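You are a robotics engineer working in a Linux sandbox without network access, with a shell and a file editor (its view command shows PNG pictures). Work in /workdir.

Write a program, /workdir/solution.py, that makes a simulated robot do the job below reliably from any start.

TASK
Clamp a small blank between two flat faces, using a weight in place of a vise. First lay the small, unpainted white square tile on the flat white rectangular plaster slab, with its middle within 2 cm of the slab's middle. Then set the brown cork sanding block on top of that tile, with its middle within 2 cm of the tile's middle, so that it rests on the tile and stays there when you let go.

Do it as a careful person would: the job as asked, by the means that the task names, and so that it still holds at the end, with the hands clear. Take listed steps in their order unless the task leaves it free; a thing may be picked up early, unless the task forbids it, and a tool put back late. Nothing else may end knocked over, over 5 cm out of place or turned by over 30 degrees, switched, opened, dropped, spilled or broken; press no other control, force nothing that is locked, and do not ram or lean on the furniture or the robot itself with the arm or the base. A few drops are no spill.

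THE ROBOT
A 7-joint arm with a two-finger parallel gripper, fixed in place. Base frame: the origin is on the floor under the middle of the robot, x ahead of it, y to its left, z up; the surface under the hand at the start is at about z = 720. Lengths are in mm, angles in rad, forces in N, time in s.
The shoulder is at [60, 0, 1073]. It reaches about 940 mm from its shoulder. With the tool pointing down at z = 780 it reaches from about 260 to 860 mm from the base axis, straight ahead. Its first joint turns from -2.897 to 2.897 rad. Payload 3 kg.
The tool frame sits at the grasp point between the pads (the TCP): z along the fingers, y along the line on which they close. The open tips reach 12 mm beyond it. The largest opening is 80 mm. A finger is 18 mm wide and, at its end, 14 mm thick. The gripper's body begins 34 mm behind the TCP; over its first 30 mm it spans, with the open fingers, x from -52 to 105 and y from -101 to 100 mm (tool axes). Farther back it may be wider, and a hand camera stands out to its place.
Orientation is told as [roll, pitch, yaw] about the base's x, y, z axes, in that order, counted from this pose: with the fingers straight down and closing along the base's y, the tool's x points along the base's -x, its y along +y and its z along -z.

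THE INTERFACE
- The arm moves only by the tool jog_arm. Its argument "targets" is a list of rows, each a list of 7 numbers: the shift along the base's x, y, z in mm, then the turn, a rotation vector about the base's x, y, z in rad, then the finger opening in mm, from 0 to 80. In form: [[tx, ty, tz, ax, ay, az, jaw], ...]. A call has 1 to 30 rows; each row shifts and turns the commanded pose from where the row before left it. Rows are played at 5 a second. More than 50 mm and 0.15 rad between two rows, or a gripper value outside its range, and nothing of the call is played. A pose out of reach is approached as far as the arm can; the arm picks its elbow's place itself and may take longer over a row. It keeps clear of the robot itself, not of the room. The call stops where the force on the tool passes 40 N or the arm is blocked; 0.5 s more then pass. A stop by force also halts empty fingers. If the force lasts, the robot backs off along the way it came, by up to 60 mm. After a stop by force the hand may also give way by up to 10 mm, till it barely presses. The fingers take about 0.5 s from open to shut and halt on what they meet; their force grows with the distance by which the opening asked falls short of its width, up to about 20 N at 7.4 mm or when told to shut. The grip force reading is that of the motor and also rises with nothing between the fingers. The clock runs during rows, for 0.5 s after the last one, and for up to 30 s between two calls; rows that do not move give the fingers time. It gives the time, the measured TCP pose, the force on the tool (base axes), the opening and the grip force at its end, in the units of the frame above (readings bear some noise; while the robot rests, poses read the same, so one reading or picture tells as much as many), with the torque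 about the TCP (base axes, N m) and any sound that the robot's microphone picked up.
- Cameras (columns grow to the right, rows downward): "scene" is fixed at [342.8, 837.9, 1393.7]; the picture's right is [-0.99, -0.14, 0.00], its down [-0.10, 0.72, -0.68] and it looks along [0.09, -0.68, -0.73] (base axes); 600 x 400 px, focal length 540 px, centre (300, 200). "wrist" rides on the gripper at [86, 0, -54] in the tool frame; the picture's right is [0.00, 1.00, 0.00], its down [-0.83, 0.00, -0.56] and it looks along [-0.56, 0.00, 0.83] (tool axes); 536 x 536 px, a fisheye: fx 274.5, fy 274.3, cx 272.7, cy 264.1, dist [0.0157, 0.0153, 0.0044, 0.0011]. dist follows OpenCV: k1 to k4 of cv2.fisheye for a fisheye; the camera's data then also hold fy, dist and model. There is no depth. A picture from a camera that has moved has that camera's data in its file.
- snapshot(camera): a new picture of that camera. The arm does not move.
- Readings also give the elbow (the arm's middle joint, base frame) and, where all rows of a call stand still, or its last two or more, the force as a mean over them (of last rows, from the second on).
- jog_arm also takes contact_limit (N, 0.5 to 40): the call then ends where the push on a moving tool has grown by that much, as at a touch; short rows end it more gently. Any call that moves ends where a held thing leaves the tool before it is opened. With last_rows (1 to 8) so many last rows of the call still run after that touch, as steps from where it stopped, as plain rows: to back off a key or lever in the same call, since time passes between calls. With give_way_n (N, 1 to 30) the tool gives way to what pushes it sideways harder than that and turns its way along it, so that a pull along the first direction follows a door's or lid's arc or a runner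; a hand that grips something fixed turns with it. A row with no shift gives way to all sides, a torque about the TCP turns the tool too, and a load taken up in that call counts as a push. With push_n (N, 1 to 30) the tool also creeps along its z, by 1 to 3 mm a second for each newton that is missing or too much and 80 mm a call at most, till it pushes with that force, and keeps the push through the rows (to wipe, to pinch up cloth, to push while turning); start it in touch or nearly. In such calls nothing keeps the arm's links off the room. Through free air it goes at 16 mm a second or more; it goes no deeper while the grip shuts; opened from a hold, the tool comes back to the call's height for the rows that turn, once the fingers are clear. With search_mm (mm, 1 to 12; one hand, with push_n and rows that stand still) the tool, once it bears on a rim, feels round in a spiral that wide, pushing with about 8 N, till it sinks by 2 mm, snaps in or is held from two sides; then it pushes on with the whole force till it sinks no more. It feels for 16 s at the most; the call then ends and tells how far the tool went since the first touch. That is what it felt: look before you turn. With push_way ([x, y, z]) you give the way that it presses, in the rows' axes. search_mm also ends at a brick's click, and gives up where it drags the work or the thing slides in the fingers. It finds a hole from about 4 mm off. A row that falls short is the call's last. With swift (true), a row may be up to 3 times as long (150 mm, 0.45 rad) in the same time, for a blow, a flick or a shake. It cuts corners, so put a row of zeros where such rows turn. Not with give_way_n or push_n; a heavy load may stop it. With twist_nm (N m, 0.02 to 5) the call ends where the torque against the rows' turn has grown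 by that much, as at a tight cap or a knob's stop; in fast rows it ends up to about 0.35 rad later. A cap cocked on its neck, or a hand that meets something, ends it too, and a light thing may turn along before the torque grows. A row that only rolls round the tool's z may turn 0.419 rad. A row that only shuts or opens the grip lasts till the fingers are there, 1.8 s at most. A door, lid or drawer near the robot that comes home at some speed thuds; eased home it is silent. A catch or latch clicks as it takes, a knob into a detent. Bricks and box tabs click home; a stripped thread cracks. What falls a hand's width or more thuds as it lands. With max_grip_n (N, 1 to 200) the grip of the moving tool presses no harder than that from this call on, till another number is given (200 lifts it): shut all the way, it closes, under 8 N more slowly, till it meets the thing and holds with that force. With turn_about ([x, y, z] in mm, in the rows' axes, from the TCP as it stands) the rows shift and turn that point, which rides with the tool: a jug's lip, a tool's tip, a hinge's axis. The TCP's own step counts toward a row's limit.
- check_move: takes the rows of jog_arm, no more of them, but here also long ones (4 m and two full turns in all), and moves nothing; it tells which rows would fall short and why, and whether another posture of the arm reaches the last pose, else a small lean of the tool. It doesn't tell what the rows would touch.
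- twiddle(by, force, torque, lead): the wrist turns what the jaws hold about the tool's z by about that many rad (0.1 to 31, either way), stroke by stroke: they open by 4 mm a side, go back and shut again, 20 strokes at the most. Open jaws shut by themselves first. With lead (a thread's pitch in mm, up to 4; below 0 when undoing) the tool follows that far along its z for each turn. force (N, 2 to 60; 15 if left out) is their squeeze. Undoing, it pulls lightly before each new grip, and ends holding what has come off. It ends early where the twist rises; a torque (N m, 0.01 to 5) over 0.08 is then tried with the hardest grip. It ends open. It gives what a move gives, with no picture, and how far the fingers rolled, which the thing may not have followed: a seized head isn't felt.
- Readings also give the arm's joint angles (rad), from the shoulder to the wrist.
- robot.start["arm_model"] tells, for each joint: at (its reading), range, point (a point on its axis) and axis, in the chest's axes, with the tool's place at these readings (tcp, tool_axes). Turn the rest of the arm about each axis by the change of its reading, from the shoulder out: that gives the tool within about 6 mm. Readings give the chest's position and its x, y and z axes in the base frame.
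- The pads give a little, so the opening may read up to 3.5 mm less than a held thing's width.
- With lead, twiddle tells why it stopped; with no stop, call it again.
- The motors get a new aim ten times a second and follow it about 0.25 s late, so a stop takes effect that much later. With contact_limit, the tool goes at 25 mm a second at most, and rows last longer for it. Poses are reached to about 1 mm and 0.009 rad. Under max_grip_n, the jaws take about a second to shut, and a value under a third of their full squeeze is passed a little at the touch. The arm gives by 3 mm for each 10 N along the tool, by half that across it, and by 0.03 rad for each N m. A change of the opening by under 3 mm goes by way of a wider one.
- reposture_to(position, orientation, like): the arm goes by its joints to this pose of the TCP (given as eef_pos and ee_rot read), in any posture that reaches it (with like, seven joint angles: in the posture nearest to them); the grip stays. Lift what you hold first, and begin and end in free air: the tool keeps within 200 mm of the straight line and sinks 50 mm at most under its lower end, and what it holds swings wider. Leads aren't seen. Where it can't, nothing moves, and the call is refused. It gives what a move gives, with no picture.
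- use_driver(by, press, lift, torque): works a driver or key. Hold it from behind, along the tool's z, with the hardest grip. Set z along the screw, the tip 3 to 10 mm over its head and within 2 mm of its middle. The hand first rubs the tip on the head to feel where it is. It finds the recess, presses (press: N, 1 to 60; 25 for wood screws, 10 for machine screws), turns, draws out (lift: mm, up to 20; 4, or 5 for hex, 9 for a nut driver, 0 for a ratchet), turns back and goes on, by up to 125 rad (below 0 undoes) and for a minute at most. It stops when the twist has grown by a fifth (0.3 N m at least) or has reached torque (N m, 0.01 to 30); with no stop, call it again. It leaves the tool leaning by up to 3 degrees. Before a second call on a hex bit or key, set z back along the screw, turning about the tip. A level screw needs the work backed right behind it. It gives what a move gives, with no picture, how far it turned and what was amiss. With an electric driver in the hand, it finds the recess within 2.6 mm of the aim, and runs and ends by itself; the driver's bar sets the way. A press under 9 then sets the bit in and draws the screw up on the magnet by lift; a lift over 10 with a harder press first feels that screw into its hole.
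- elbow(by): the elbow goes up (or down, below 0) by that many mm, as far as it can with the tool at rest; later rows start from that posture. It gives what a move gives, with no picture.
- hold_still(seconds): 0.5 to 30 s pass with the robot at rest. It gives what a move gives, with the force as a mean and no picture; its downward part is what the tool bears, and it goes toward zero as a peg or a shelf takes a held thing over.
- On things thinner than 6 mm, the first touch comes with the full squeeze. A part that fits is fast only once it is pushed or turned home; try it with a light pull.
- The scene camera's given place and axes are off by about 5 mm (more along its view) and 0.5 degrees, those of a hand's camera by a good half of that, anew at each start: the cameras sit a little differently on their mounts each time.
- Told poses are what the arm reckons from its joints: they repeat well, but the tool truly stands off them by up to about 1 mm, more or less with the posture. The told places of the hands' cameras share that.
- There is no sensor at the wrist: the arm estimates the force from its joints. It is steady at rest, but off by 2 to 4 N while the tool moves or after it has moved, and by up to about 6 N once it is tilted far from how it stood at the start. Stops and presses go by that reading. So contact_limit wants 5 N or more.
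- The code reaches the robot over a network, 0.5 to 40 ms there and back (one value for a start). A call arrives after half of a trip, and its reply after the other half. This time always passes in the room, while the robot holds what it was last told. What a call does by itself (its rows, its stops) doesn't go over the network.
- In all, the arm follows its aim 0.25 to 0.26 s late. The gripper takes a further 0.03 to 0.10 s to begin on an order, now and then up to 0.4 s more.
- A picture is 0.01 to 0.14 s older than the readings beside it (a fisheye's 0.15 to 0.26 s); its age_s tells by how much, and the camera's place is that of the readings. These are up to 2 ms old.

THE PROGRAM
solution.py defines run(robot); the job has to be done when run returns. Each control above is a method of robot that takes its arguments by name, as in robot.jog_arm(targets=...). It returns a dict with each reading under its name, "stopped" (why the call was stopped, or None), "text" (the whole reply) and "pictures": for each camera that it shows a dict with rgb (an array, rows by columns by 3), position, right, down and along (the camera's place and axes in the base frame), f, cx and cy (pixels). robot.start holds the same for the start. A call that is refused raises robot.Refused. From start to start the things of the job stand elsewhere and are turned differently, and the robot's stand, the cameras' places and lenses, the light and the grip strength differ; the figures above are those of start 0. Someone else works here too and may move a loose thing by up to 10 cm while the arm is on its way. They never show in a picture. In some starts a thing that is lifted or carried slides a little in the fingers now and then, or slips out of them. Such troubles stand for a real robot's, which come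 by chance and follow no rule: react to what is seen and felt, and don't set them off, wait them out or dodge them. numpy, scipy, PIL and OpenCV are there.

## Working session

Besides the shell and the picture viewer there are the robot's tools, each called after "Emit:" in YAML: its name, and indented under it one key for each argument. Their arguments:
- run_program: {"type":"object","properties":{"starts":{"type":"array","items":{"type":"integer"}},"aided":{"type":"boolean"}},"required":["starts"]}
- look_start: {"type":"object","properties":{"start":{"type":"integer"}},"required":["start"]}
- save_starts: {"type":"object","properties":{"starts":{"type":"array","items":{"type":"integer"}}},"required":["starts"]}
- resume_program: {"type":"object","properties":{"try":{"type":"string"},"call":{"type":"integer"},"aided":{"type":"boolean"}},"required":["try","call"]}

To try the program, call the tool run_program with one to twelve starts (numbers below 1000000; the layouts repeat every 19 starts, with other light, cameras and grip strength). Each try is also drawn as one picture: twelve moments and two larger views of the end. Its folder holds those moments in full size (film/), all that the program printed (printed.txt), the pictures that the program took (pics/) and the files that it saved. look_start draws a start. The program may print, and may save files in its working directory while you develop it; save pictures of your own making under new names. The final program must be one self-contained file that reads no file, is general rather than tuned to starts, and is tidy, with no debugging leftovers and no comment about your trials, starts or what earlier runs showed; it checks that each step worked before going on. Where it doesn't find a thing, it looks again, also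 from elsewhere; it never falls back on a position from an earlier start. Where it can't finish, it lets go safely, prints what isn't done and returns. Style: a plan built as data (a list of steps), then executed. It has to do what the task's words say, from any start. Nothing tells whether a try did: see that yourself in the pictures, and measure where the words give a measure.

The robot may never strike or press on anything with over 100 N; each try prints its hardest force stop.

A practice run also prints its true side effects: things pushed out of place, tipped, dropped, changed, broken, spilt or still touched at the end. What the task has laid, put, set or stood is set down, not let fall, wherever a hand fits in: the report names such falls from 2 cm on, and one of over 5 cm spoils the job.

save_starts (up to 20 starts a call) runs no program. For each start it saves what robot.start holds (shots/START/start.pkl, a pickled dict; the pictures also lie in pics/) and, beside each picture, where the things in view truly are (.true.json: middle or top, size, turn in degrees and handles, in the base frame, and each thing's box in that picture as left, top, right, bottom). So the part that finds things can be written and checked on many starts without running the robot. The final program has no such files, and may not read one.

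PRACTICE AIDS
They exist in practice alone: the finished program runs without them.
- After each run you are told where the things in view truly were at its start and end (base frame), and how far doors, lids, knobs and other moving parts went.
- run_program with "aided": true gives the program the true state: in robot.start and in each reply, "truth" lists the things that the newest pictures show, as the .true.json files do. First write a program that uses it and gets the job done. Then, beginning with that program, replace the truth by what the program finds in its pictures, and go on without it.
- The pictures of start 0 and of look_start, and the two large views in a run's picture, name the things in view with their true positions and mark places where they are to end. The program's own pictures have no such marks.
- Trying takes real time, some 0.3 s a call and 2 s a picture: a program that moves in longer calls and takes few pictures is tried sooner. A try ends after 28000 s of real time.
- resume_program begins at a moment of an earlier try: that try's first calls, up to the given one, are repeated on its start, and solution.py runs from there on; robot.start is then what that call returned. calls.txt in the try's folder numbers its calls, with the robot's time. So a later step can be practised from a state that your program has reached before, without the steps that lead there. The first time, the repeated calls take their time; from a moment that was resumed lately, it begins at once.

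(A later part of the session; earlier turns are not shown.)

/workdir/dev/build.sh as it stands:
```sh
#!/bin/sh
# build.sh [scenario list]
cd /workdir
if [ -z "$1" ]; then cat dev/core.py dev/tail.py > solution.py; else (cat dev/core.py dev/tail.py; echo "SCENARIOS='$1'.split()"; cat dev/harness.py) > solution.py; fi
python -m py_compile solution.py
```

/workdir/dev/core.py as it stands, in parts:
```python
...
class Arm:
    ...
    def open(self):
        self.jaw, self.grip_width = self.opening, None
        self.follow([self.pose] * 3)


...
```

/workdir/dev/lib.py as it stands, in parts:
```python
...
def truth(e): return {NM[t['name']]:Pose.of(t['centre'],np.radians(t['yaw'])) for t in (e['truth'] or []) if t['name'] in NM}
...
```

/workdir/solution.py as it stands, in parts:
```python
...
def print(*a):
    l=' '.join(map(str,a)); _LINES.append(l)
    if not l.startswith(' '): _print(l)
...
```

```bash
cd /workdir && sh dev/build.sh && ls runs | grep 015 && cat runs/015_start5003/calls.txt | head -30; cat runs/015_start5003/printed.txt | head
```

```text
015_start118260
015_start21877
015_start250007
015_start333338
015_start40412
015_start470129
015_start5003
015_start581234
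015_start690551
015_start73951
015_start812345
015_start954321
1 8.1 s jog_arm
2 10.0 s jog_arm
3 10.0 s snapshot
4 14.8 s jog_arm
5 14.8 s snapshot
6 18.6 s jog_arm
7 18.7 s snapshot
8 20.6 s jog_arm
9 24.9 s jog_arm
10 26.2 s jog_arm
11 27.7 s jog_arm
12 29.6 s jog_arm
13 30.9 s jog_arm
14 30.9 s snapshot
15 32.5 s jog_arm
16 32.5 s snapshot
17 34.4 s jog_arm
18 35.3 s jog_arm
19 35.3 s snapshot
20 37.1 s jog_arm
21 38.0 s jog_arm
22 38.0 s snapshot
23 39.8 s jog_arm
24 40.7 s jog_arm
25 40.7 s snapshot
26 42.4 s jog_arm
27 43.3 s jog_arm
28 43.3 s snapshot
29 45.0 s jog_arm
30 46.0 s jog_arm
Could not pick up the tile: the fingers closed to 0 mm, not on the tile's sides.
Could not pick up the tile: no grasp of the tile is within reach.
Could not pick up the tile: no grasp of the tile is within reach.
Could not pick up the tile: no grasp of the tile is within reach.
Could not pick up the tile: no grasp of the tile is within reach.
Could not pick up the tile: no grasp of the tile is within reach.
Could not pick up the tile: no grasp of the tile is within reach.
Could not pick up the tile: no grasp of the tile is within reach.
Could not pick up the tile: no grasp of the tile is within reach.
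Could not pick up the tile: no grasp of the tile is within reach.
```

Emit:
resume_program:
  try: "015_start5003"
  call: 12
  aided: true

```text
start 5003: the program ran to its end; ended at 150 s after 56 calls; force stops 0; side effects: none; picture: runs/016_start5003/film.png
truly, at the start (base frame, mm): blank tile middle [296.0, 768.0, 727.0], turned 95.0 degrees; plaster plaque middle [117.0, 773.0, 727.0], turned -17.0 degrees; sanding block middle [331.0, 428.0, 735.0], turned 170.0 degrees; casting tray middle [520.0, 450.0, 732.0], turned 90.0 degrees
truly, at the end (base frame, mm): plaster plaque middle [117.0, 773.0, 727.0], turned -17.0 degrees; sanding block middle [117.0, 773.0, 763.0], turned 163.0 degrees; paint pot cap middle [229.0, 800.0, 757.0], turned 90.0 degrees; paint pot middle [229.0, 800.0, 740.0], turned 90.0 degrees; paint pot cap middle [265.0, 865.0, 757.0], turned 120.0 degrees; paint pot cap middle [210.0, 920.0, 757.0], turned 150.0 degrees; paint pot middle [265.0, 865.0, 740.0], turned 120.0 degrees; paint pot middle [210.0, 920.0, 740.0], turned 150.0 degrees; paint pot cap middle [250.0, 990.0, 757.0], turned -180.0 degrees; paint pot middle [250.0, 990.0, 740.0], turned -180.0 degrees; glue bottle cap middle [361.0, 1039.0, 802.0], turned -120.0 degrees; glue bottle middle [361.0, 1039.0, 761.0], turned -120.0 degrees; flattened carton middle [478.0, 869.0, 722.0], turned 90.0 degrees; paint pot cap middle [382.0, 1074.0, 763.0], turned -170.0 degrees; newspaper middle [496.0, 903.0, 726.0], its own corners [[548.0, 803.0, 724.0], [564.0, 993.0, 722.0], [440.0, 1003.0, 729.0], [460.0, 817.0, 756.0]], 94% lying open; paint pot middle [382.0, 1074.0, 746.0], turned -170.0 degrees
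The tile rests on the slab, 0 mm from its middle.
The block rests on the tile, 2 mm from its middle.
Done: the tile is clamped between the slab and the block.
```

```bash
cd /workdir && cut -c1-260 runs/016_start5003/trace.txt | head -70
```

```text
    see slab: [121.8 767.6 727. ] y163 t0.0 s1.00 v1.00 c0.85 err [ 4.8 -5.4  0. ] 0.2 truetilt 0
  #1 t33.9 gauge/find/confirm/hover/move/follow rows10 [120.8, 757.7, 850.0] [0.004, -0.005, 1.862] w79.9 F[2.0, -0.4, 1.3] q4,6,7 [1.19, 1.045, -0.185]  
  #2 snap wrist gauge/find/confirm/look/snapshot
    see slab: [117.1 769.3 726.1] y163 t0.1 s1.00 v1.00 c0.48 err [ 0.1 -3.7 -0.9] -0.4 truetilt 0
    see tile: [315.9 815.  726.9] y4 t0.0 s1.00 v1.00 c0.64 err [ 6.9 -5.  -0.1] -0.1 truetilt 0 | [633.  543.2 727. ] y59 t0.0 s0.78 v1.00 c0.28 | EDGE[619.3 470.1 734.1] y115 t0.0 s0.86 v1.00 c0.38
  #3 t45.3 pick/approach/find/confirm/hover/move/follow rows9 [287.7, 725.2, 849.5] [0.001, 0.002, 1.646] w79.9 F[1.1, -0.8, 0.5] q4,6,7 [1.183, 1.042, -0.215]  
  #4 snap wrist pick/approach/find/confirm/look/snapshot
    fit slab_unmoved slab: moved [ 0.1  2.1 -0.8] inhand [  59.2  166.3 -123.4] [68.4 -0.1  0.1] s1.00 v0.95 c0.50 err [ 0.3 -1.6 -0.8] -0.3 truetilt 0
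    see tile: [309.6 817.2 727. ] y3 t0.0 s1.00 v1.00 c0.37 err [ 0.6 -2.8 -0. ] -0.6 truetilt 0
  #5 t50.9 pick/approach/find/confirm/hover/move/follow rows16 [281.5, 726.9, 849.5] [0.0, 0.005, 2.845] w79.9 F[-0.4, -0.5, 1.0] q4,6,7 [1.176, 1.079, -1.332]  
  #6 snap wrist pick/approach/find/confirm/look/snapshot
    fit slab_unmoved slab: moved [ 0.   3.6 -0.6] inhand [ 171.2    4.  -122.3] [-0.3 -0.  -0.1] s1.00 v1.00 c0.29 err [ 0.2 -0.  -0.6] -0.3 truetilt 0
    see tile: [309.9 818.9 727.3] y4 t0.0 s0.99 v1.00 c0.37 err [ 0.9 -1.1  0.3] -0.5 truetilt 0
    grasp tile polar [852.96   1.27 736.44   3.14   0.     0.48] stretch 706 crowd [3.19, 0.35, 3.19, 0.35]
  #7 t58.4 pick/approach/move/follow rows26 [309.7, 816.3, 840.0] [-0.004, 0.477, -1.862] w53.9 F[-1.4, -1.3, 0.9] q4,6,7 [1.019, 0.627, -2.766]  
  #8 snap wrist pick/approach/lies_flat/look/snapshot
    fit slab_unmoved slab: moved [-0.6  8.7  0.1] inhand [ 133.6 -173.8  -58.7] [-90.3  27.3   0.4] s0.98 v0.54 c0.53 err [-0.5  5.   0.1] 0.2 truetilt 0
    see tile: [307.6 819.7 727.4] y3 t0.0 s1.00 v1.00 c0.71 err [-1.4 -0.3  0.4] -0.7 truetilt 0
  #9 t61.3 pick/move/follow rows4 [306.3, 815.8, 790.0] [0.005, 0.483, -1.867] w53.9 F[-1.0, -1.0, 2.2] q4,6,7 [0.951, 0.572, -2.744]  
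  #10 t65.4 pick/lower/follow rows18 [307.2, 817.4, 739.2] [-0.014, 0.475, -1.878] w53.9 F[-1.0, 0.6, 3.7] q4,6,7 [0.773, 0.571, -2.817]  
  #11 t66.8 pick/close/follow rows3 [307.0, 817.0, 739.3] [-0.016, 0.48, -1.882] w32.3 F[0.0, 0.3, 2.4] q4,6,7 [0.787, 0.559, -2.805]  
  #12 snap wrist pick/look/snapshot
  #13 t68.1 pick/rise/move/follow rows4 [306.5, 816.5, 800.6] [-0.003, 0.477, -1.878] w32.3 F[1.2, 1.9, 0.2] q4,6,7 [0.956, 0.606, -2.737]  
  #14 t69.0 place/aim/carry/rise/move/follow rows2 [306.2, 816.7, 804.6] [-0.003, 0.477, -1.878] w32.3 F[0.6, 1.4, 0.5] q4,6,7 [0.965, 0.607, -2.733]  
  #15 t72.1 place/aim/carry/move/follow rows13 [98.1, 707.1, 812.5] [-0.012, 0.483, -1.882] w32.3 F[-0.2, -0.3, 1.3] q4,6,7 [1.752, 0.356, -1.932]  
  #16 snap wrist place/aim/lies_flat/look/snapshot
    see slab: [116.3 773.6 727. ] y163 t0.0 s1.00 v1.00 c0.71 err [-0.7  0.6 -0. ] -0.1 truetilt 0
  #17 t74.1 place/move/follow rows5 [115.9, 770.7, 804.1] [-0.023, 0.476, -1.885] w32.3 F[-2.2, -0.8, 1.7] q4,6,7 [1.471, 0.454, -2.157]  
  #18 t75.2 place/move/follow rows3 [115.4, 771.1, 773.6] [-0.012, 0.484, -1.89] w32.3 F[-0.1, -0.9, 0.4] q4,6,7 [1.426, 0.428, -2.108]  
  #19 t79.5 place/lower/follow rows21 [115.5, 771.7, 752.8] [-0.01, 0.478, -1.88] w32.1 F[1.1, -0.3, 1.7] q4,6,7 [1.389, 0.414, -2.115] STOP stopped in row 19: the force on the tool changed by as much as was asked; the commanded po 
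  #20 t80.8 place/lower/follow rows7 [115.4, 770.5, 752.9] [-0.023, 0.481, -1.893] w32.1 F[0.5, 0.5, 1.6] q4,6,7 [1.395, 0.403, -2.096] STOP stopped in row 4: the force on the tool changed by as much as was asked; the commanded pos 
  #21 snap wrist place/seated/look/snapshot
    fit slab_unmoved slab: moved [-0.4 -0.  -0.2] inhand [  9.4   0.1 -24.6] [-89.1  27.6   0.8] s1.00 v0.60 c0.64 err [-1.1  0.6 -0.2] -0.1 truetilt 0
  #22 t82.2 place/let_go/open/follow rows3 [115.3, 770.5, 752.9] [-0.023, 0.481, -1.893] w54.1 F[0.4, 0.3, 1.5] q4,6,7 [1.395, 0.403, -2.096]  
  #23 t83.9 place/let_go/rise/move/follow rows6 [115.7, 770.2, 850.0] [-0.023, 0.481, -1.893] w54.1 F[-2.0, -0.8, 1.4] q4,6,7 [1.525, 0.492, -2.185]  
  #25 t87.3 check/find/confirm/hover/move/follow rows7 [115.0, 757.7, 850.0] [-0.002, 0.0, -1.881] w54.1 F[-0.4, 0.1, 2.5] q4,6,7 [1.166, 1.133, -2.601]  
  #26 snap wrist check/find/confirm/look/snapshot
    see slab: [116.7 774.  727. ] y163 t0.1 s1.00 v1.00 c0.71 err [-0.3  1.  -0. ] -0.2 truetilt 0
  #27 t88.6 check/find/confirm/hover/move/follow rows2 [115.3, 757.8, 850.2] [-0.002, 0.002, -1.881] w54.1 F[-0.7, -0.3, 2.2] q4,6,7 [1.166, 1.133, -2.601]  
  #28 snap wrist check/find/confirm/look/snapshot
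    fit slab_unmoved slab: moved [-0.6 -0.3 -0. ] inhand [ -15.2   -3.8 -123.3] [-89.3   0.3   0.2] s1.00 v1.00 c0.70 err [-0.8  0.7 -0.1] -0.0 truetilt 0
    see tile: [115.4 773.8 740.4] y1 t0.0 s1.00 v1.00 c0.13 err [-0.6 -0.2 -0.6] -0.7 truetilt 0
  #29 t93.7 check/find/confirm/hover/move/follow rows16 [114.2, 759.0, 850.3] [0.005, 0.0, -3.08] w54.1 F[-0.2, 0.2, -1.2] q4,6,7 [1.161, 1.096, -1.466]  
  #30 snap wrist check/find/confirm/look/snapshot
    fit slab_unmoved slab: moved [ 2.  -1.8 -0.4] inhand [  -5.3  -13.5 -123.7] [-20.6  -0.2  -0.1] s1.00 v1.00 c0.61 err [ 1.7 -0.8 -0.4] -0.1 truetilt 0
    see tile: [116.8 773.7 740.9] y1 t0.0 s1.00 v1.00 c0.12 err [ 0.8 -0.3 -0.1] -0.6 truetilt 0 | EDGE[120.5 773.7 748.9] y90 t0.0 s0.86 v1.00 c0.12
The tile rests on the slab, 0 mm from its middle.
    see block: [337.6 423.2 735.2] y171 t0.0 s1.00 v1.00 c0.53 err [ 6.6 -4.8  0.2] 0.6 truetilt 0
  #31 t104.1 pick/approach/find/confirm/hover/move/follow rows23 [337.5, 422.4, 850.3] [0.003, -0.004, 2.697] w54.1 F[0.9, 0.6, 1.9] q4,6,7 [2.367, 0.532, -1.456]  
  #32 snap wrist pick/approach/find/confirm/look/snapshot
    see block: [331.9 426.4 735.7] y169 t2.4 s1.00 v1.00 c0.44 err [ 0.9 -1.6  0.7] -0.7 truetilt 0 | [331.9 426.4 735.9] y-11 t2.4 s1.00 v1.00 c0.44
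  #33 t109.1 pick/approach/find/confirm/hover/move/follow rows16 [331.8, 426.7, 850.1] [-0.002, -0.005, 1.51] w54.1 F[-1.0, -0.4, 0.3] q4,6,7 [2.379, 0.499, -0.34]  
  #34 snap wrist pick/approach/find/confirm/look/snapshot
    see block: [330.7 424.1 734.7] y-10 t0.9 s1.00 v1.00 c0.47 err [-0.3 -3.9 -0.3] -0.1 truetilt 0 | [330.7 424.1 734.7] y170 t1.0 s1.00 v1.00 c0.47
    grasp block polar [503.11   1.   740.     1.96   0.     0.  ] stretch 434 crowd [2.92, 2.09, 2.92, 2.09]
  #35 t114.9 pick/approach/move/follow rows19 [330.1, 424.1, 840.2] [-0.002, 0.004, 2.96] w80.1 F[0.5, 0.2, 1.4] q4,6,7 [2.372, 0.513, -1.635]  
  #36 snap wrist pick/approach/lies_flat/look/snapshot
    see block: [331.7 426.8 735.3] y-10 t1.8 s1.00 v1.00 c0.44 err [ 0.7 -1.2  0.3] -0.5 truetilt 0 | [331.6 426.9 735.3] y170 t1.7 s1.00 v1.00 c0.44
  #37 t117.6 pick/move/follow rows4 [331.7, 427.1, 788.9] [-0.002, 0.004, 2.959] w80.1 F[1.0, -0.3, 2.2] q4,6,7 [2.325, 0.435, -1.529]  
  #38 t121.5 pick/lower/follow rows17 [331.7, 426.9, 740.3] [0.004, -0.003, 2.96] w80.1 F[1.1, 0.0, 0.5] q4,6,7 [2.269, 0.368, -1.459]  
  #39 t122.9 pick/close/follow rows3 [331.7, 426.8, 740.2] [0.006, -0.003, 2.96] w61.6 F[1.2, -0.2, 0.4] q4,6,7 [2.269, 0.37, -1.459]  
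  #40 snap wrist pick/look/snapshot
    fit measure_held block: moved [-1.4 -0.3 -1.4] inhand [ 1.3  0.5 -6.6] [ 0.1 -0.2  0.7] s1.00 v0.76 c0.39 err [-0.7 -0.5 -1.4] -0.3 truetilt 0
    fit measure_held block: moved [-1.4 -0.3 -1.4] inhand [ 1.4  0.5 -6.6] [ 0.1 -0.2  0.6] s1.00 v0.76 c0.40 err [-0.8 -0.4 -1.4] -0.3 truetilt 0
    fit measure_held block: moved [-1.4 -0.3 -1.4] inhand [ 1.3  0.5 -6.6] [ 0.1 -0.2  0.7] s1.00 v0.76 c0.39 err [-0.7 -0.5 -1.4] -0.3 truetilt 0
  #41 t124.5 pick/rise/move/follow rows5 [331.9, 426.7, 806.8] [0.006, -0.003, 2.96] w61.6 F[-0.8, 1.7, -0.6] q4,6,7 [2.335, 0.476, -1.569]  
  #42 t130.2 place/aim/carry/move/follow rows26 [59.2, 791.9, 814.8] [0.0, -0.014, 2.842] w61.6 F[-0.3, 1.5, -0.7] q4,6,7 [0.85, 1.154, -1.108]  
  #43 snap wrist place/aim/lies_flat/look/snapshot
    fit measure_held block: moved [ 0.  -0.  -0.2] inhand [ 1.3  0.5 -6.8] [0.  0.1 0.9] s1.00 v0.77 c0.45 err [-0.3 -0.2 -2. ] -0.1 truetilt 1
    fit measure_held block: moved [ 0.  -0.  -0.2] inhand [ 1.3  0.5 -6.9] [-0.   0.1  1. ] s1.00 v0.77 c0.45 err [-0.3 -0.1 -2. ] -0.2 truetilt 1
```

View /workdir/runs/016_start5003/film.png

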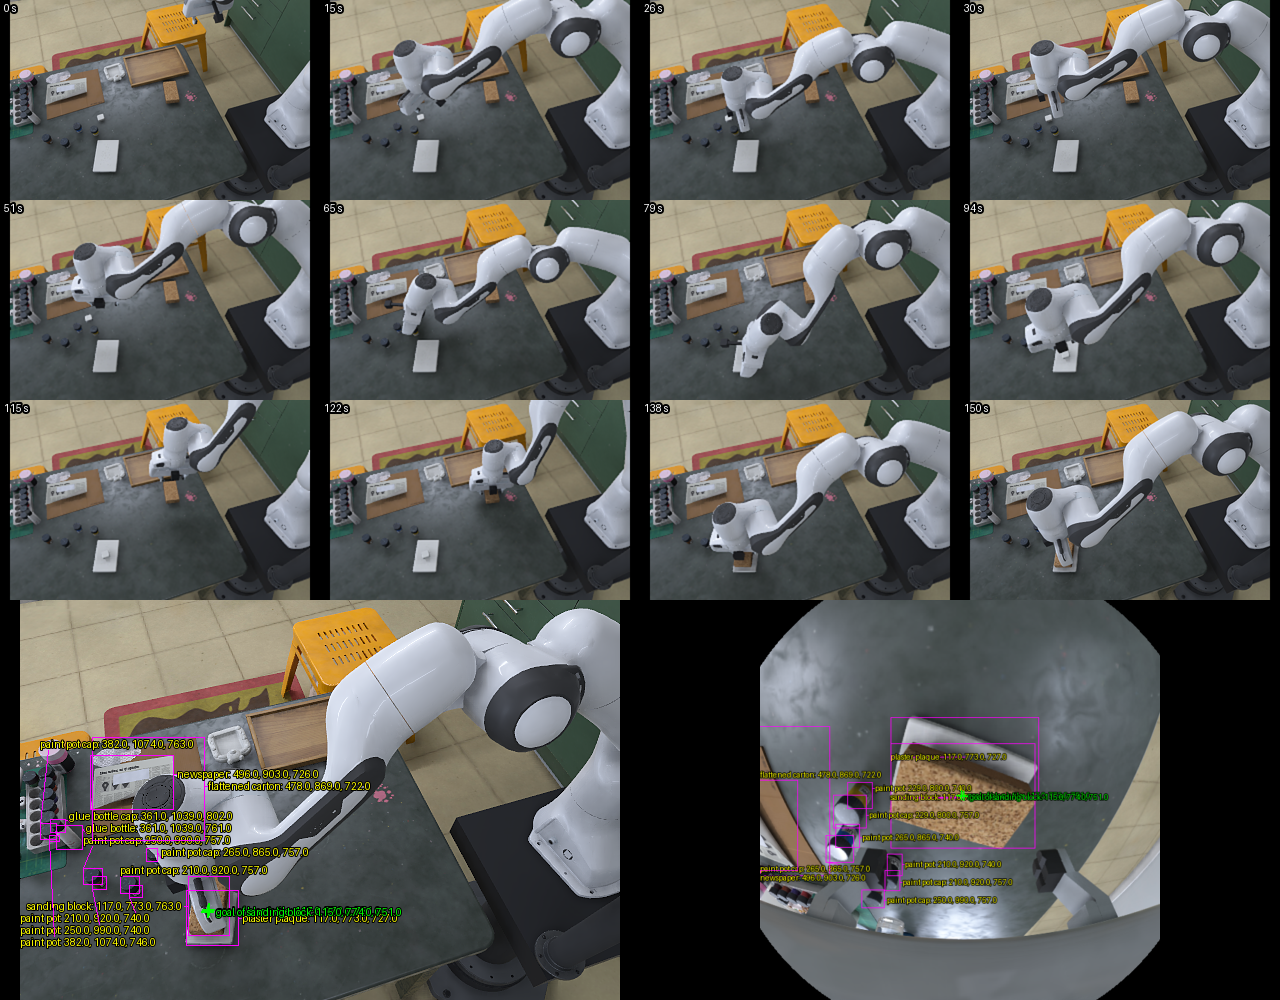

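```bash
cd /workdir && cp dev/core.py solution.py && python -m py_compile solution.py && awk 'length>120{print FILENAME": "FNR": "length}' solution.py; python -m pyflakes solution.py 2>&1 | head; python - <<'E'
import ast,re
src=open('solution.py').read()
t=ast.parse(src)
names=set()
for n in ast.walk(t):
    if isinstance(n,(ast.FunctionDef,ast.ClassDef)): names.add(n.name)
for n in t.body:
    if isinstance(n,ast.Assign):
        for x in n.targets:
            if isinstance(x,ast.Name): names.add(x.id)
    if isinstance(n,(ast.Import,ast.ImportFrom)):
        for a in n.names: names.add(a.asname or a.name)
for k in sorted(names):
    if len(re.findall(r'\b'+k+r'\b',src))<2: print('unused',k)
print(re.findall(r'open\(.*|truth.*|pickle.*',src))
E
cp dev/core.py dev/core_016.py
```

```text
python3.13: No module named pyflakes
unused __mul__
unused run
['open(self):', 'open()']
```

Emit:
run_program:
  starts: [122,123,124,125,126,127,128,129,130,131,132,134]

```text
start 122: the program ran to its end; ended at 77 s after 46 calls; force stops 0; side effects: none; picture: runs/017_start122/film.png
truly, at the start (base frame, mm): blank tile middle [642.0, -308.0, 727.0], turned 110.0 degrees; plaster plaque middle [582.0, -56.0, 727.0], turned -24.0 degrees; sanding block middle [319.0, -186.0, 735.0], turned 80.0 degrees
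truly, at the end (base frame, mm): plaster plaque middle [582.0, -56.0, 727.0], turned -24.0 degrees; sanding block middle [582.0, -52.0, 763.0], turned 156.0 degrees; paint pot cap middle [800.0, -180.0, 757.0], turned 0.0 degrees; paint pot middle [800.0, -180.0, 740.0], turned 0.0 degrees; paint pot cap middle [865.0, -215.0, 757.0], turned 30.0 degrees; paint pot middle [865.0, -215.0, 740.0], turned 30.0 degrees; paint pot cap middle [920.0, -160.0, 757.0], turned 60.0 degrees; paint pot middle [920.0, -160.0, 740.0], turned 60.0 degrees; paint pot cap middle [990.0, -200.0, 757.0], turned 90.0 degrees; paint pot middle [990.0, -200.0, 740.0], turned 90.0 degrees
The tile rests on the slab, 3 mm from its middle.
The block rests on the tile, 1 mm from its middle.
Done: the tile is clamped between the slab and the block.

start 123: the program ran to its end; ended at 76 s after 46 calls; force stops 0; side effects: none; picture: runs/017_start123/film.png
truly, at the start (base frame, mm): blank tile middle [559.0, 399.0, 727.0], turned -77.0 degrees; plaster plaque middle [685.0, 323.0, 727.0], turned 50.0 degrees; sanding block middle [445.0, 93.0, 735.0], turned 125.0 degrees; casting tray middle [686.0, 21.0, 732.0], turned 45.0 degrees; blank dish middle [843.0, 160.0, 734.0], turned 51.0 degrees
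truly, at the end (base frame, mm): plaster plaque middle [685.0, 323.0, 727.0], turned 50.0 degrees; sanding block middle [685.0, 324.0, 763.0], turned -131.0 degrees; paint pot cap middle [728.0, 474.0, 757.0], turned 45.0 degrees; paint pot middle [728.0, 474.0, 740.0], turned 45.0 degrees; paint pot cap middle [799.0, 495.0, 757.0], turned 75.0 degrees; paint pot middle [799.0, 495.0, 740.0], turned 75.0 degrees; blank dish middle [843.0, 160.0, 734.0], turned 51.0 degrees; flattened carton middle [953.0, 347.0, 722.0], turned 45.0 degrees; paint pot cap middle [799.0, 573.0, 757.0], turned 105.0 degrees; paint pot middle [799.0, 573.0, 740.0], turned 105.0 degrees; casting tray middle [686.0, 21.0, 732.0], turned 45.0 degrees; newspaper middle [989.0, 358.0, 726.0], its own corners [[956.0, 250.0, 724.0], [1101.0, 373.0, 722.0], [1021.0, 468.0, 729.0], [903.0, 322.0, 756.0]], 94% lying open; tissue middle [1003.0, 351.0, 725.0], its own corners [[981.0, 311.0, 725.0], [1045.0, 366.0, 724.0], [1024.0, 390.0, 725.0], [960.0, 335.0, 725.0]], 100% lying open; paint pot cap middle [877.0, 594.0, 757.0], turned 135.0 degrees; paint pot middle [877.0, 594.0, 740.0], turned 135.0 degrees; glue bottle middle [990.0, 549.0, 761.0], turned -165.0 degrees
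The tile rests on the slab, 2 mm from its middle.
The block rests on the tile, 1 mm from its middle.
Done: the tile is clamped between the slab and the block.

start 124: the program ran to its end; ended at 88 s after 57 calls; force stops 0; side effects: none; picture: runs/017_start124/film.png
truly, at the start (base frame, mm): blank tile middle [574.0, 441.0, 727.0], turned -127.0 degrees; plaster plaque middle [578.0, 184.0, 727.0], turned -93.0 degrees; sanding block middle [390.0, 454.0, 735.0], turned 125.0 degrees; casting tray middle [721.0, 56.0, 732.0], turned 45.0 degrees
truly, at the end (base frame, mm): plaster plaque middle [578.0, 184.0, 727.0], turned -93.0 degrees; sanding block middle [577.0, 181.0, 763.0], turned 87.0 degrees; casting tray middle [721.0, 56.0, 732.0], turned 45.0 degrees; blank dish middle [878.0, 196.0, 734.0], turned 51.0 degrees; paint pot cap middle [764.0, 509.0, 757.0], turned 45.0 degrees; paint pot middle [764.0, 509.0, 740.0], turned 45.0 degrees; paint pot cap middle [834.0, 530.0, 757.0], turned 75.0 degrees
Could not pick up the tile: the fingers closed to 0 mm, not on the tile's sides.
The tile rests on the slab, 1 mm from its middle.
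The block rests on the tile, 1 mm from its middle.
Done: the tile is clamped between the slab and the block.

start 125: the program ran to its end; ended at 74 s after 46 calls; force stops 0; side effects: none; picture: runs/017_start125/film.png
truly, at the start (base frame, mm): blank tile middle [564.0, 266.0, 727.0], turned 142.0 degrees; plaster plaque middle [588.0, 449.0, 727.0], turned 159.0 degrees; sanding block middle [450.0, 180.0, 735.0], turned 125.0 degrees; casting tray middle [651.0, 56.0, 732.0], turned 45.0 degrees; blank dish middle [807.0, 196.0, 734.0], turned 51.0 degrees
truly, at the end (base frame, mm): plaster plaque middle [588.0, 449.0, 727.0], turned 159.0 degrees; sanding block middle [588.0, 450.0, 763.0], turned 159.0 degrees; paint pot cap middle [693.0, 509.0, 757.0], turned 45.0 degrees; paint pot middle [693.0, 509.0, 740.0], turned 45.0 degrees; paint pot cap middle [764.0, 530.0, 757.0], turned 75.0 degrees; paint pot middle [764.0, 530.0, 740.0], turned 75.0 degrees; paint pot cap middle [764.0, 608.0, 757.0], turned 105.0 degrees; paint pot middle [764.0, 608.0, 740.0], turned 105.0 degrees; paint pot cap middle [842.0, 629.0, 757.0], turned 135.0 degrees; paint pot middle [842.0, 629.0, 740.0], turned 135.0 degrees; flattened carton middle [917.0, 382.0, 722.0], turned 45.0 degrees; blank dish middle [807.0, 196.0, 734.0], turned 51.0 degrees; newspaper middle [954.0, 394.0, 726.0], its own corners [[921.0, 286.0, 724.0], [1066.0, 408.0, 722.0], [985.0, 503.0, 729.0], [868.0, 358.0, 756.0]], 94% lying open; tissue middle [967.0, 386.0, 725.0], its own corners [[946.0, 346.0, 725.0], [1010.0, 402.0, 724.0], [989.0, 426.0, 725.0], [925.0, 370.0, 725.0]], 100% lying open; casting tray middle [651.0, 56.0, 732.0], turned 45.0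 degrees
The tile rests on the slab, 3 mm from its middle.
The block rests on the tile, 1 mm from its middle.
Done: the tile is clamped between the slab and the block.

start 126: the program ran to its end; ended at 102 s after 62 calls; force stops 0; side effects: none; picture: runs/017_start126/film.png
truly, at the start (base frame, mm): blank tile middle [579.0, 391.0, 727.0], turned 155.0 degrees; plaster plaque middle [697.0, 316.0, 727.0], turned 133.0 degrees; sanding block middle [459.0, 43.0, 735.0], turned 125.0 degrees; casting tray middle [686.0, 21.0, 732.0], turned 45.0 degrees
truly, at the end (base frame, mm): plaster plaque middle [697.0, 316.0, 727.0], turned 133.0 degrees; sanding block middle [697.0, 317.0, 763.0], turned 133.0 degrees; paint pot cap middle [728.0, 474.0, 757.0], turned 45.0 degrees; paint pot middle [728.0, 474.0, 740.0], turned 45.0 degrees; paint pot cap middle [799.0, 495.0, 757.0], turned 75.0 degrees; paint pot middle [799.0, 495.0, 740.0], turned 75.0 degrees; blank dish middle [843.0, 160.0, 734.0], turned 51.0 degrees; flattened carton middle [952.0, 347.0, 722.0], turned 45.0 degrees; paint pot cap middle [799.0, 573.0, 757.0], turned 105.0 degrees; paint pot middle [799.0, 573.0, 740.0], turned 105.0 degrees; newspaper middle [989.0, 359.0, 726.0], its own corners [[956.0, 251.0, 724.0], [1101.0, 373.0, 722.0], [1021.0, 468.0, 729.0], [903.0, 323.0, 756.0]], 94% lying open; casting tray middle [686.0, 21.0, 732.0], turned 45.0 degrees; tissue middle [1003.0, 351.0, 725.0], its own corners [[981.0, 311.0, 725.0], [1045.0, 367.0, 724.0], [1024.0, 391.0, 725.0], [960.0, 335.0, 725.0]], 100% lying open; paint pot middle [877.0, 594.0, 740.0], turned 135.0 degrees; glue bottle middle [990.0, 549.0, 761.0], turned -165.0 degrees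; bubble wrap middle [1083.0, 315.0, 724.0], its own corners [[1059.0, 266.0, 739.0], [1123.0, 342.0, 735.0], [1104.0, 364.0, 738.0], [1041.0, 289.0, 735.0]], 90% lying open
The tile rests on the slab, 3 mm from its middle.
The block rests on the tile, 1 mm from its middle.
Done: the tile is clamped between the slab and the block.

start 127: the program ran to its end; ended at 80 s after 46 calls; force stops 0; side effects: none; picture: runs/017_start127/film.png
truly, at the start (base frame, mm): blank tile middle [598.0, 215.0, 727.0], turned -113.0 degrees; plaster plaque middle [569.0, 505.0, 727.0], turned -56.0 degrees; sanding block middle [725.0, 327.0, 735.0], turned 125.0 degrees
truly, at the end (base frame, mm): plaster plaque middle [569.0, 505.0, 727.0], turned -56.0 degrees; sanding block middle [570.0, 502.0, 763.0], turned 124.0 degrees; paint pot cap middle [728.0, 474.0, 757.0], turned 45.0 degrees; paint pot middle [728.0, 474.0, 740.0], turned 45.0 degrees; paint pot cap middle [799.0, 495.0, 757.0], turned 75.0 degrees; paint pot middle [799.0, 495.0, 740.0], turned 75.0 degrees; paint pot cap middle [799.0, 573.0, 757.0], turned 105.0 degrees; paint pot middle [799.0, 573.0, 740.0], turned 105.0 degrees; paint pot cap middle [877.0, 594.0, 757.0], turned 135.0 degrees; paint pot middle [877.0, 594.0, 740.0], turned 135.0 degrees; flattened carton middle [953.0, 347.0, 722.0], turned 45.0 degrees; blank dish middle [843.0, 160.0, 734.0], turned 51.0 degrees
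The tile rests on the slab, 1 mm from its middle.
The block rests on the tile, 0 mm from its middle.
Done: the tile is clamped between the slab and the block.

start 128: the program ran to its end; ended at 72 s after 46 calls; force stops 0; side effects: none; picture: runs/017_start128/film.png
truly, at the start (base frame, mm): blank tile middle [560.0, 362.0, 727.0], turned -28.0 degrees; plaster plaque middle [442.0, 401.0, 727.0], turned 31.0 degrees; sanding block middle [354.0, 281.0, 735.0], turned 125.0 degrees
truly, at the end (base frame, mm): plaster plaque middle [442.0, 401.0, 727.0], turned 30.0 degrees; sanding block middle [440.0, 400.0, 763.0], turned -149.0 degrees; paint pot cap middle [764.0, 509.0, 757.0], turned 45.0 degrees; paint pot middle [764.0, 509.0, 740.0], turned 45.0 degrees; paint pot cap middle [834.0, 530.0, 757.0], turned 75.0 degrees
The tile rests on the slab, 1 mm from its middle.
The block rests on the tile, 1 mm from its middle.
Done: the tile is clamped between the slab and the block.

start 129: the program ran to its end; ended at 90 s after 47 calls; force stops 0; side effects: none; picture: runs/017_start129/film.png
truly, at the start (base frame, mm): blank tile middle [681.0, 398.0, 727.0], turned 37.0 degrees; plaster plaque middle [655.0, 561.0, 727.0], turned 48.0 degrees; sanding block middle [296.0, 326.0, 735.0], turned 125.0 degrees
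truly, at the end (base frame, mm): plaster plaque middle [655.0, 561.0, 727.0], turned 48.0 degrees; sanding block middle [658.0, 561.0, 763.0], turned -132.0 degrees; paint pot cap middle [728.0, 474.0, 757.0], turned 45.0 degrees; paint pot middle [728.0, 474.0, 740.0], turned 45.0 degrees; paint pot cap middle [799.0, 495.0, 757.0], turned 75.0 degrees; paint pot cap middle [799.0, 573.0, 757.0], turned 105.0 degrees; paint pot middle [799.0, 495.0, 740.0], turned 75.0 degrees; paint pot middle [799.0, 573.0, 740.0], turned 105.0 degrees; flattened carton middle [953.0, 347.0, 722.0], turned 45.0 degrees; newspaper middle [989.0, 358.0, 726.0], its own corners [[956.0, 250.0, 724.0], [1101.0, 373.0, 722.0], [1021.0, 468.0, 729.0], [903.0, 322.0, 756.0]], 94% lying open; blank dish middle [843.0, 160.0, 734.0], turned 51.0 degrees
The tile rests on the slab, 4 mm from its middle.
The block rests on the tile, 2 mm from its middle.
Done: the tile is clamped between the slab and the block.

start 130: the program ran to its end; ended at 77 s after 46 calls; force stops 0; side effects: none; picture: runs/017_start130/film.png
truly, at the start (base frame, mm): blank tile middle [721.0, 412.0, 727.0], turned -20.0 degrees; plaster plaque middle [591.0, 484.0, 727.0], turned 130.0 degrees; sanding block middle [473.0, 292.0, 735.0], turned 125.0 degrees; casting tray middle [721.0, -14.0, 732.0], turned 45.0 degrees
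truly, at the end (base frame, mm): plaster plaque middle [591.0, 484.0, 727.0], turned 130.0 degrees; sanding block middle [595.0, 481.0, 763.0], turned 130.0 degrees; paint pot cap middle [764.0, 438.0, 757.0], turned 45.0 degrees; paint pot middle [764.0, 438.0, 740.0], turned 45.0 degrees; paint pot cap middle [834.0, 459.0, 757.0], turned 75.0 degrees; paint pot cap middle [835.0, 537.0, 757.0], turned 105.0 degrees; paint pot middle [834.0, 459.0, 740.0], turned 75.0 degrees; paint pot middle [835.0, 537.0, 740.0], turned 105.0 degrees; flattened carton middle [988.0, 312.0, 722.0], turned 45.0 degrees
The tile rests on the slab, 5 mm from its middle.
The block rests on the tile, 1 mm from its middle.
Done: the tile is clamped between the slab and the block.

start 131: the program ran to its end; ended at 85 s after 47 calls; force stops 0; side effects: none; picture: runs/017_start131/film.png
truly, at the start (base frame, mm): blank tile middle [832.0, 225.0, 727.0], turned 93.0 degrees; plaster plaque middle [661.0, 308.0, 727.0], turned -144.0 degrees; sanding block middle [555.0, 503.0, 735.0], turned 125.0 degrees; casting tray middle [757.0, 21.0, 732.0], turned 45.0 degrees
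truly, at the end (base frame, mm): plaster plaque middle [661.0, 308.0, 727.0], turned -144.0 degrees; sanding block middle [663.0, 305.0, 763.0], turned 36.0 degrees; paint pot cap middle [799.0, 474.0, 757.0], turned 45.0 degrees; paint pot middle [799.0, 474.0, 740.0], turned 45.0 degrees; paint pot cap middle [870.0, 495.0, 757.0], turned 75.0 degrees; paint pot middle [870.0, 495.0, 740.0], turned 75.0 degrees; blank dish middle [913.0, 160.0, 734.0], turned 51.0 degrees; casting tray middle [757.0, 21.0, 732.0], turned 45.0 degrees; paint pot cap middle [870.0, 573.0, 757.0], turned 105.0 degrees; paint pot middle [870.0, 573.0, 740.0], turned 105.0 degrees; flattened carton middle [1023.0, 347.0, 722.0], turned 45.0 degrees; paint pot cap middle [948.0, 594.0, 757.0], turned 135.0 degrees; paint pot middle [948.0, 594.0, 740.0], turned 135.0 degrees; newspaper middle [1060.0, 358.0, 726.0], its own corners [[1027.0, 250.0, 724.0], [1172.0, 373.0, 722.0], [1091.0, 468.0, 729.0], [974.0, 322.0, 756.0]], 94% lying open; tissue middle [1073.0, 350.0, 725.0], its own corners [[1052.0, 311.0, 725.0], [1116.0, 366.0, 724.0], [1095.0, 390.0, 725.0], [1031.0, 335.0, 725.0]], 100% lying open
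The tile rests on the slab, 4 mm from its middle.
The block rests on the tile, 1 mm from its middle.
Done: the tile is clamped between the slab and the block.

start 132: the program ran to its end; ended at 82 s after 46 calls; force stops 0; side effects: none; picture: runs/017_start132/film.png
truly, at the start (base frame, mm): blank tile middle [730.0, 255.0, 727.0], turned 105.0 degrees; plaster plaque middle [495.0, 447.0, 727.0], turned 174.0 degrees; sanding block middle [637.0, 221.0, 735.0], turned 125.0 degrees; casting tray middle [721.0, 57.0, 732.0], turned 45.0 degrees
truly, at the end (base frame, mm): plaster plaque middle [495.0, 447.0, 727.0], turned 174.0 degrees; sanding block middle [495.0, 445.0, 763.0], turned 173.0 degrees; paint pot cap middle [764.0, 509.0, 757.0], turned 45.0 degrees; paint pot middle [764.0, 509.0, 740.0], turned 45.0 degrees
The tile rests on the slab, 1 mm from its middle.
The block rests on the tile, 0 mm from its middle.
Done: the tile is clamped between the slab and the block.

start 134: the program ran to its end; ended at 78 s after 46 calls; force stops 0; side effects: none; picture: runs/017_start134/film.png
truly, at the start (base frame, mm): blank tile middle [781.0, 255.0, 727.0], turned -59.0 degrees; plaster plaque middle [577.0, 400.0, 727.0], turned -31.0 degrees; sanding block middle [385.0, 233.0, 735.0], turned 125.0 degrees; casting tray middle [686.0, 21.0, 732.0], turned 45.0 degrees; blank dish middle [843.0, 160.0, 734.0], turned 51.0 degrees
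truly, at the end (base frame, mm): plaster plaque middle [577.0, 400.0, 727.0], turned -31.0 degrees; sanding block middle [575.0, 401.0, 763.0], turned 149.0 degrees; paint pot cap middle [728.0, 474.0, 757.0], turned 45.0 degrees; paint pot middle [728.0, 474.0, 740.0], turned 45.0 degrees; paint pot cap middle [799.0, 495.0, 757.0], turned 75.0 degrees; paint pot middle [799.0, 495.0, 740.0], turned 75.0 degrees; paint pot cap middle [799.0, 573.0, 757.0], turned 105.0 degrees; paint pot middle [799.0, 573.0, 740.0], turned 105.0 degrees; paint pot cap middle [877.0, 594.0, 757.0], turned 135.0 degrees; paint pot middle [877.0, 594.0, 740.0], turned 135.0 degrees; blank dish middle [843.0, 160.0, 734.0], turned 51.0 degrees; flattened carton middle [953.0, 347.0, 722.0], turned 45.0 degrees; casting tray middle [686.0, 21.0, 732.0], turned 45.0 degrees; newspaper middle [989.0, 358.0, 726.0], its own corners [[956.0, 250.0, 724.0], [1101.0, 373.0, 722.0], [1021.0, 468.0, 729.0], [903.0, 322.0, 756.0]], 94% lying open; glue bottle cap middle [990.0, 549.0, 802.0], turned -165.0 degrees; tissue middle [1003.0, 351.0, 725.0], its own corners [[981.0, 311.0, 725.0], [1045.0, 366.0, 724.0], [1024.0, 390.0, 725.0], [960.0, 335.0, 725.0]], 100% lying open
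The tile rests on the slab, 2 mm from its middle.
The block rests on the tile, 0 mm from its middle.
Done: the tile is clamped between the slab and the block.
```

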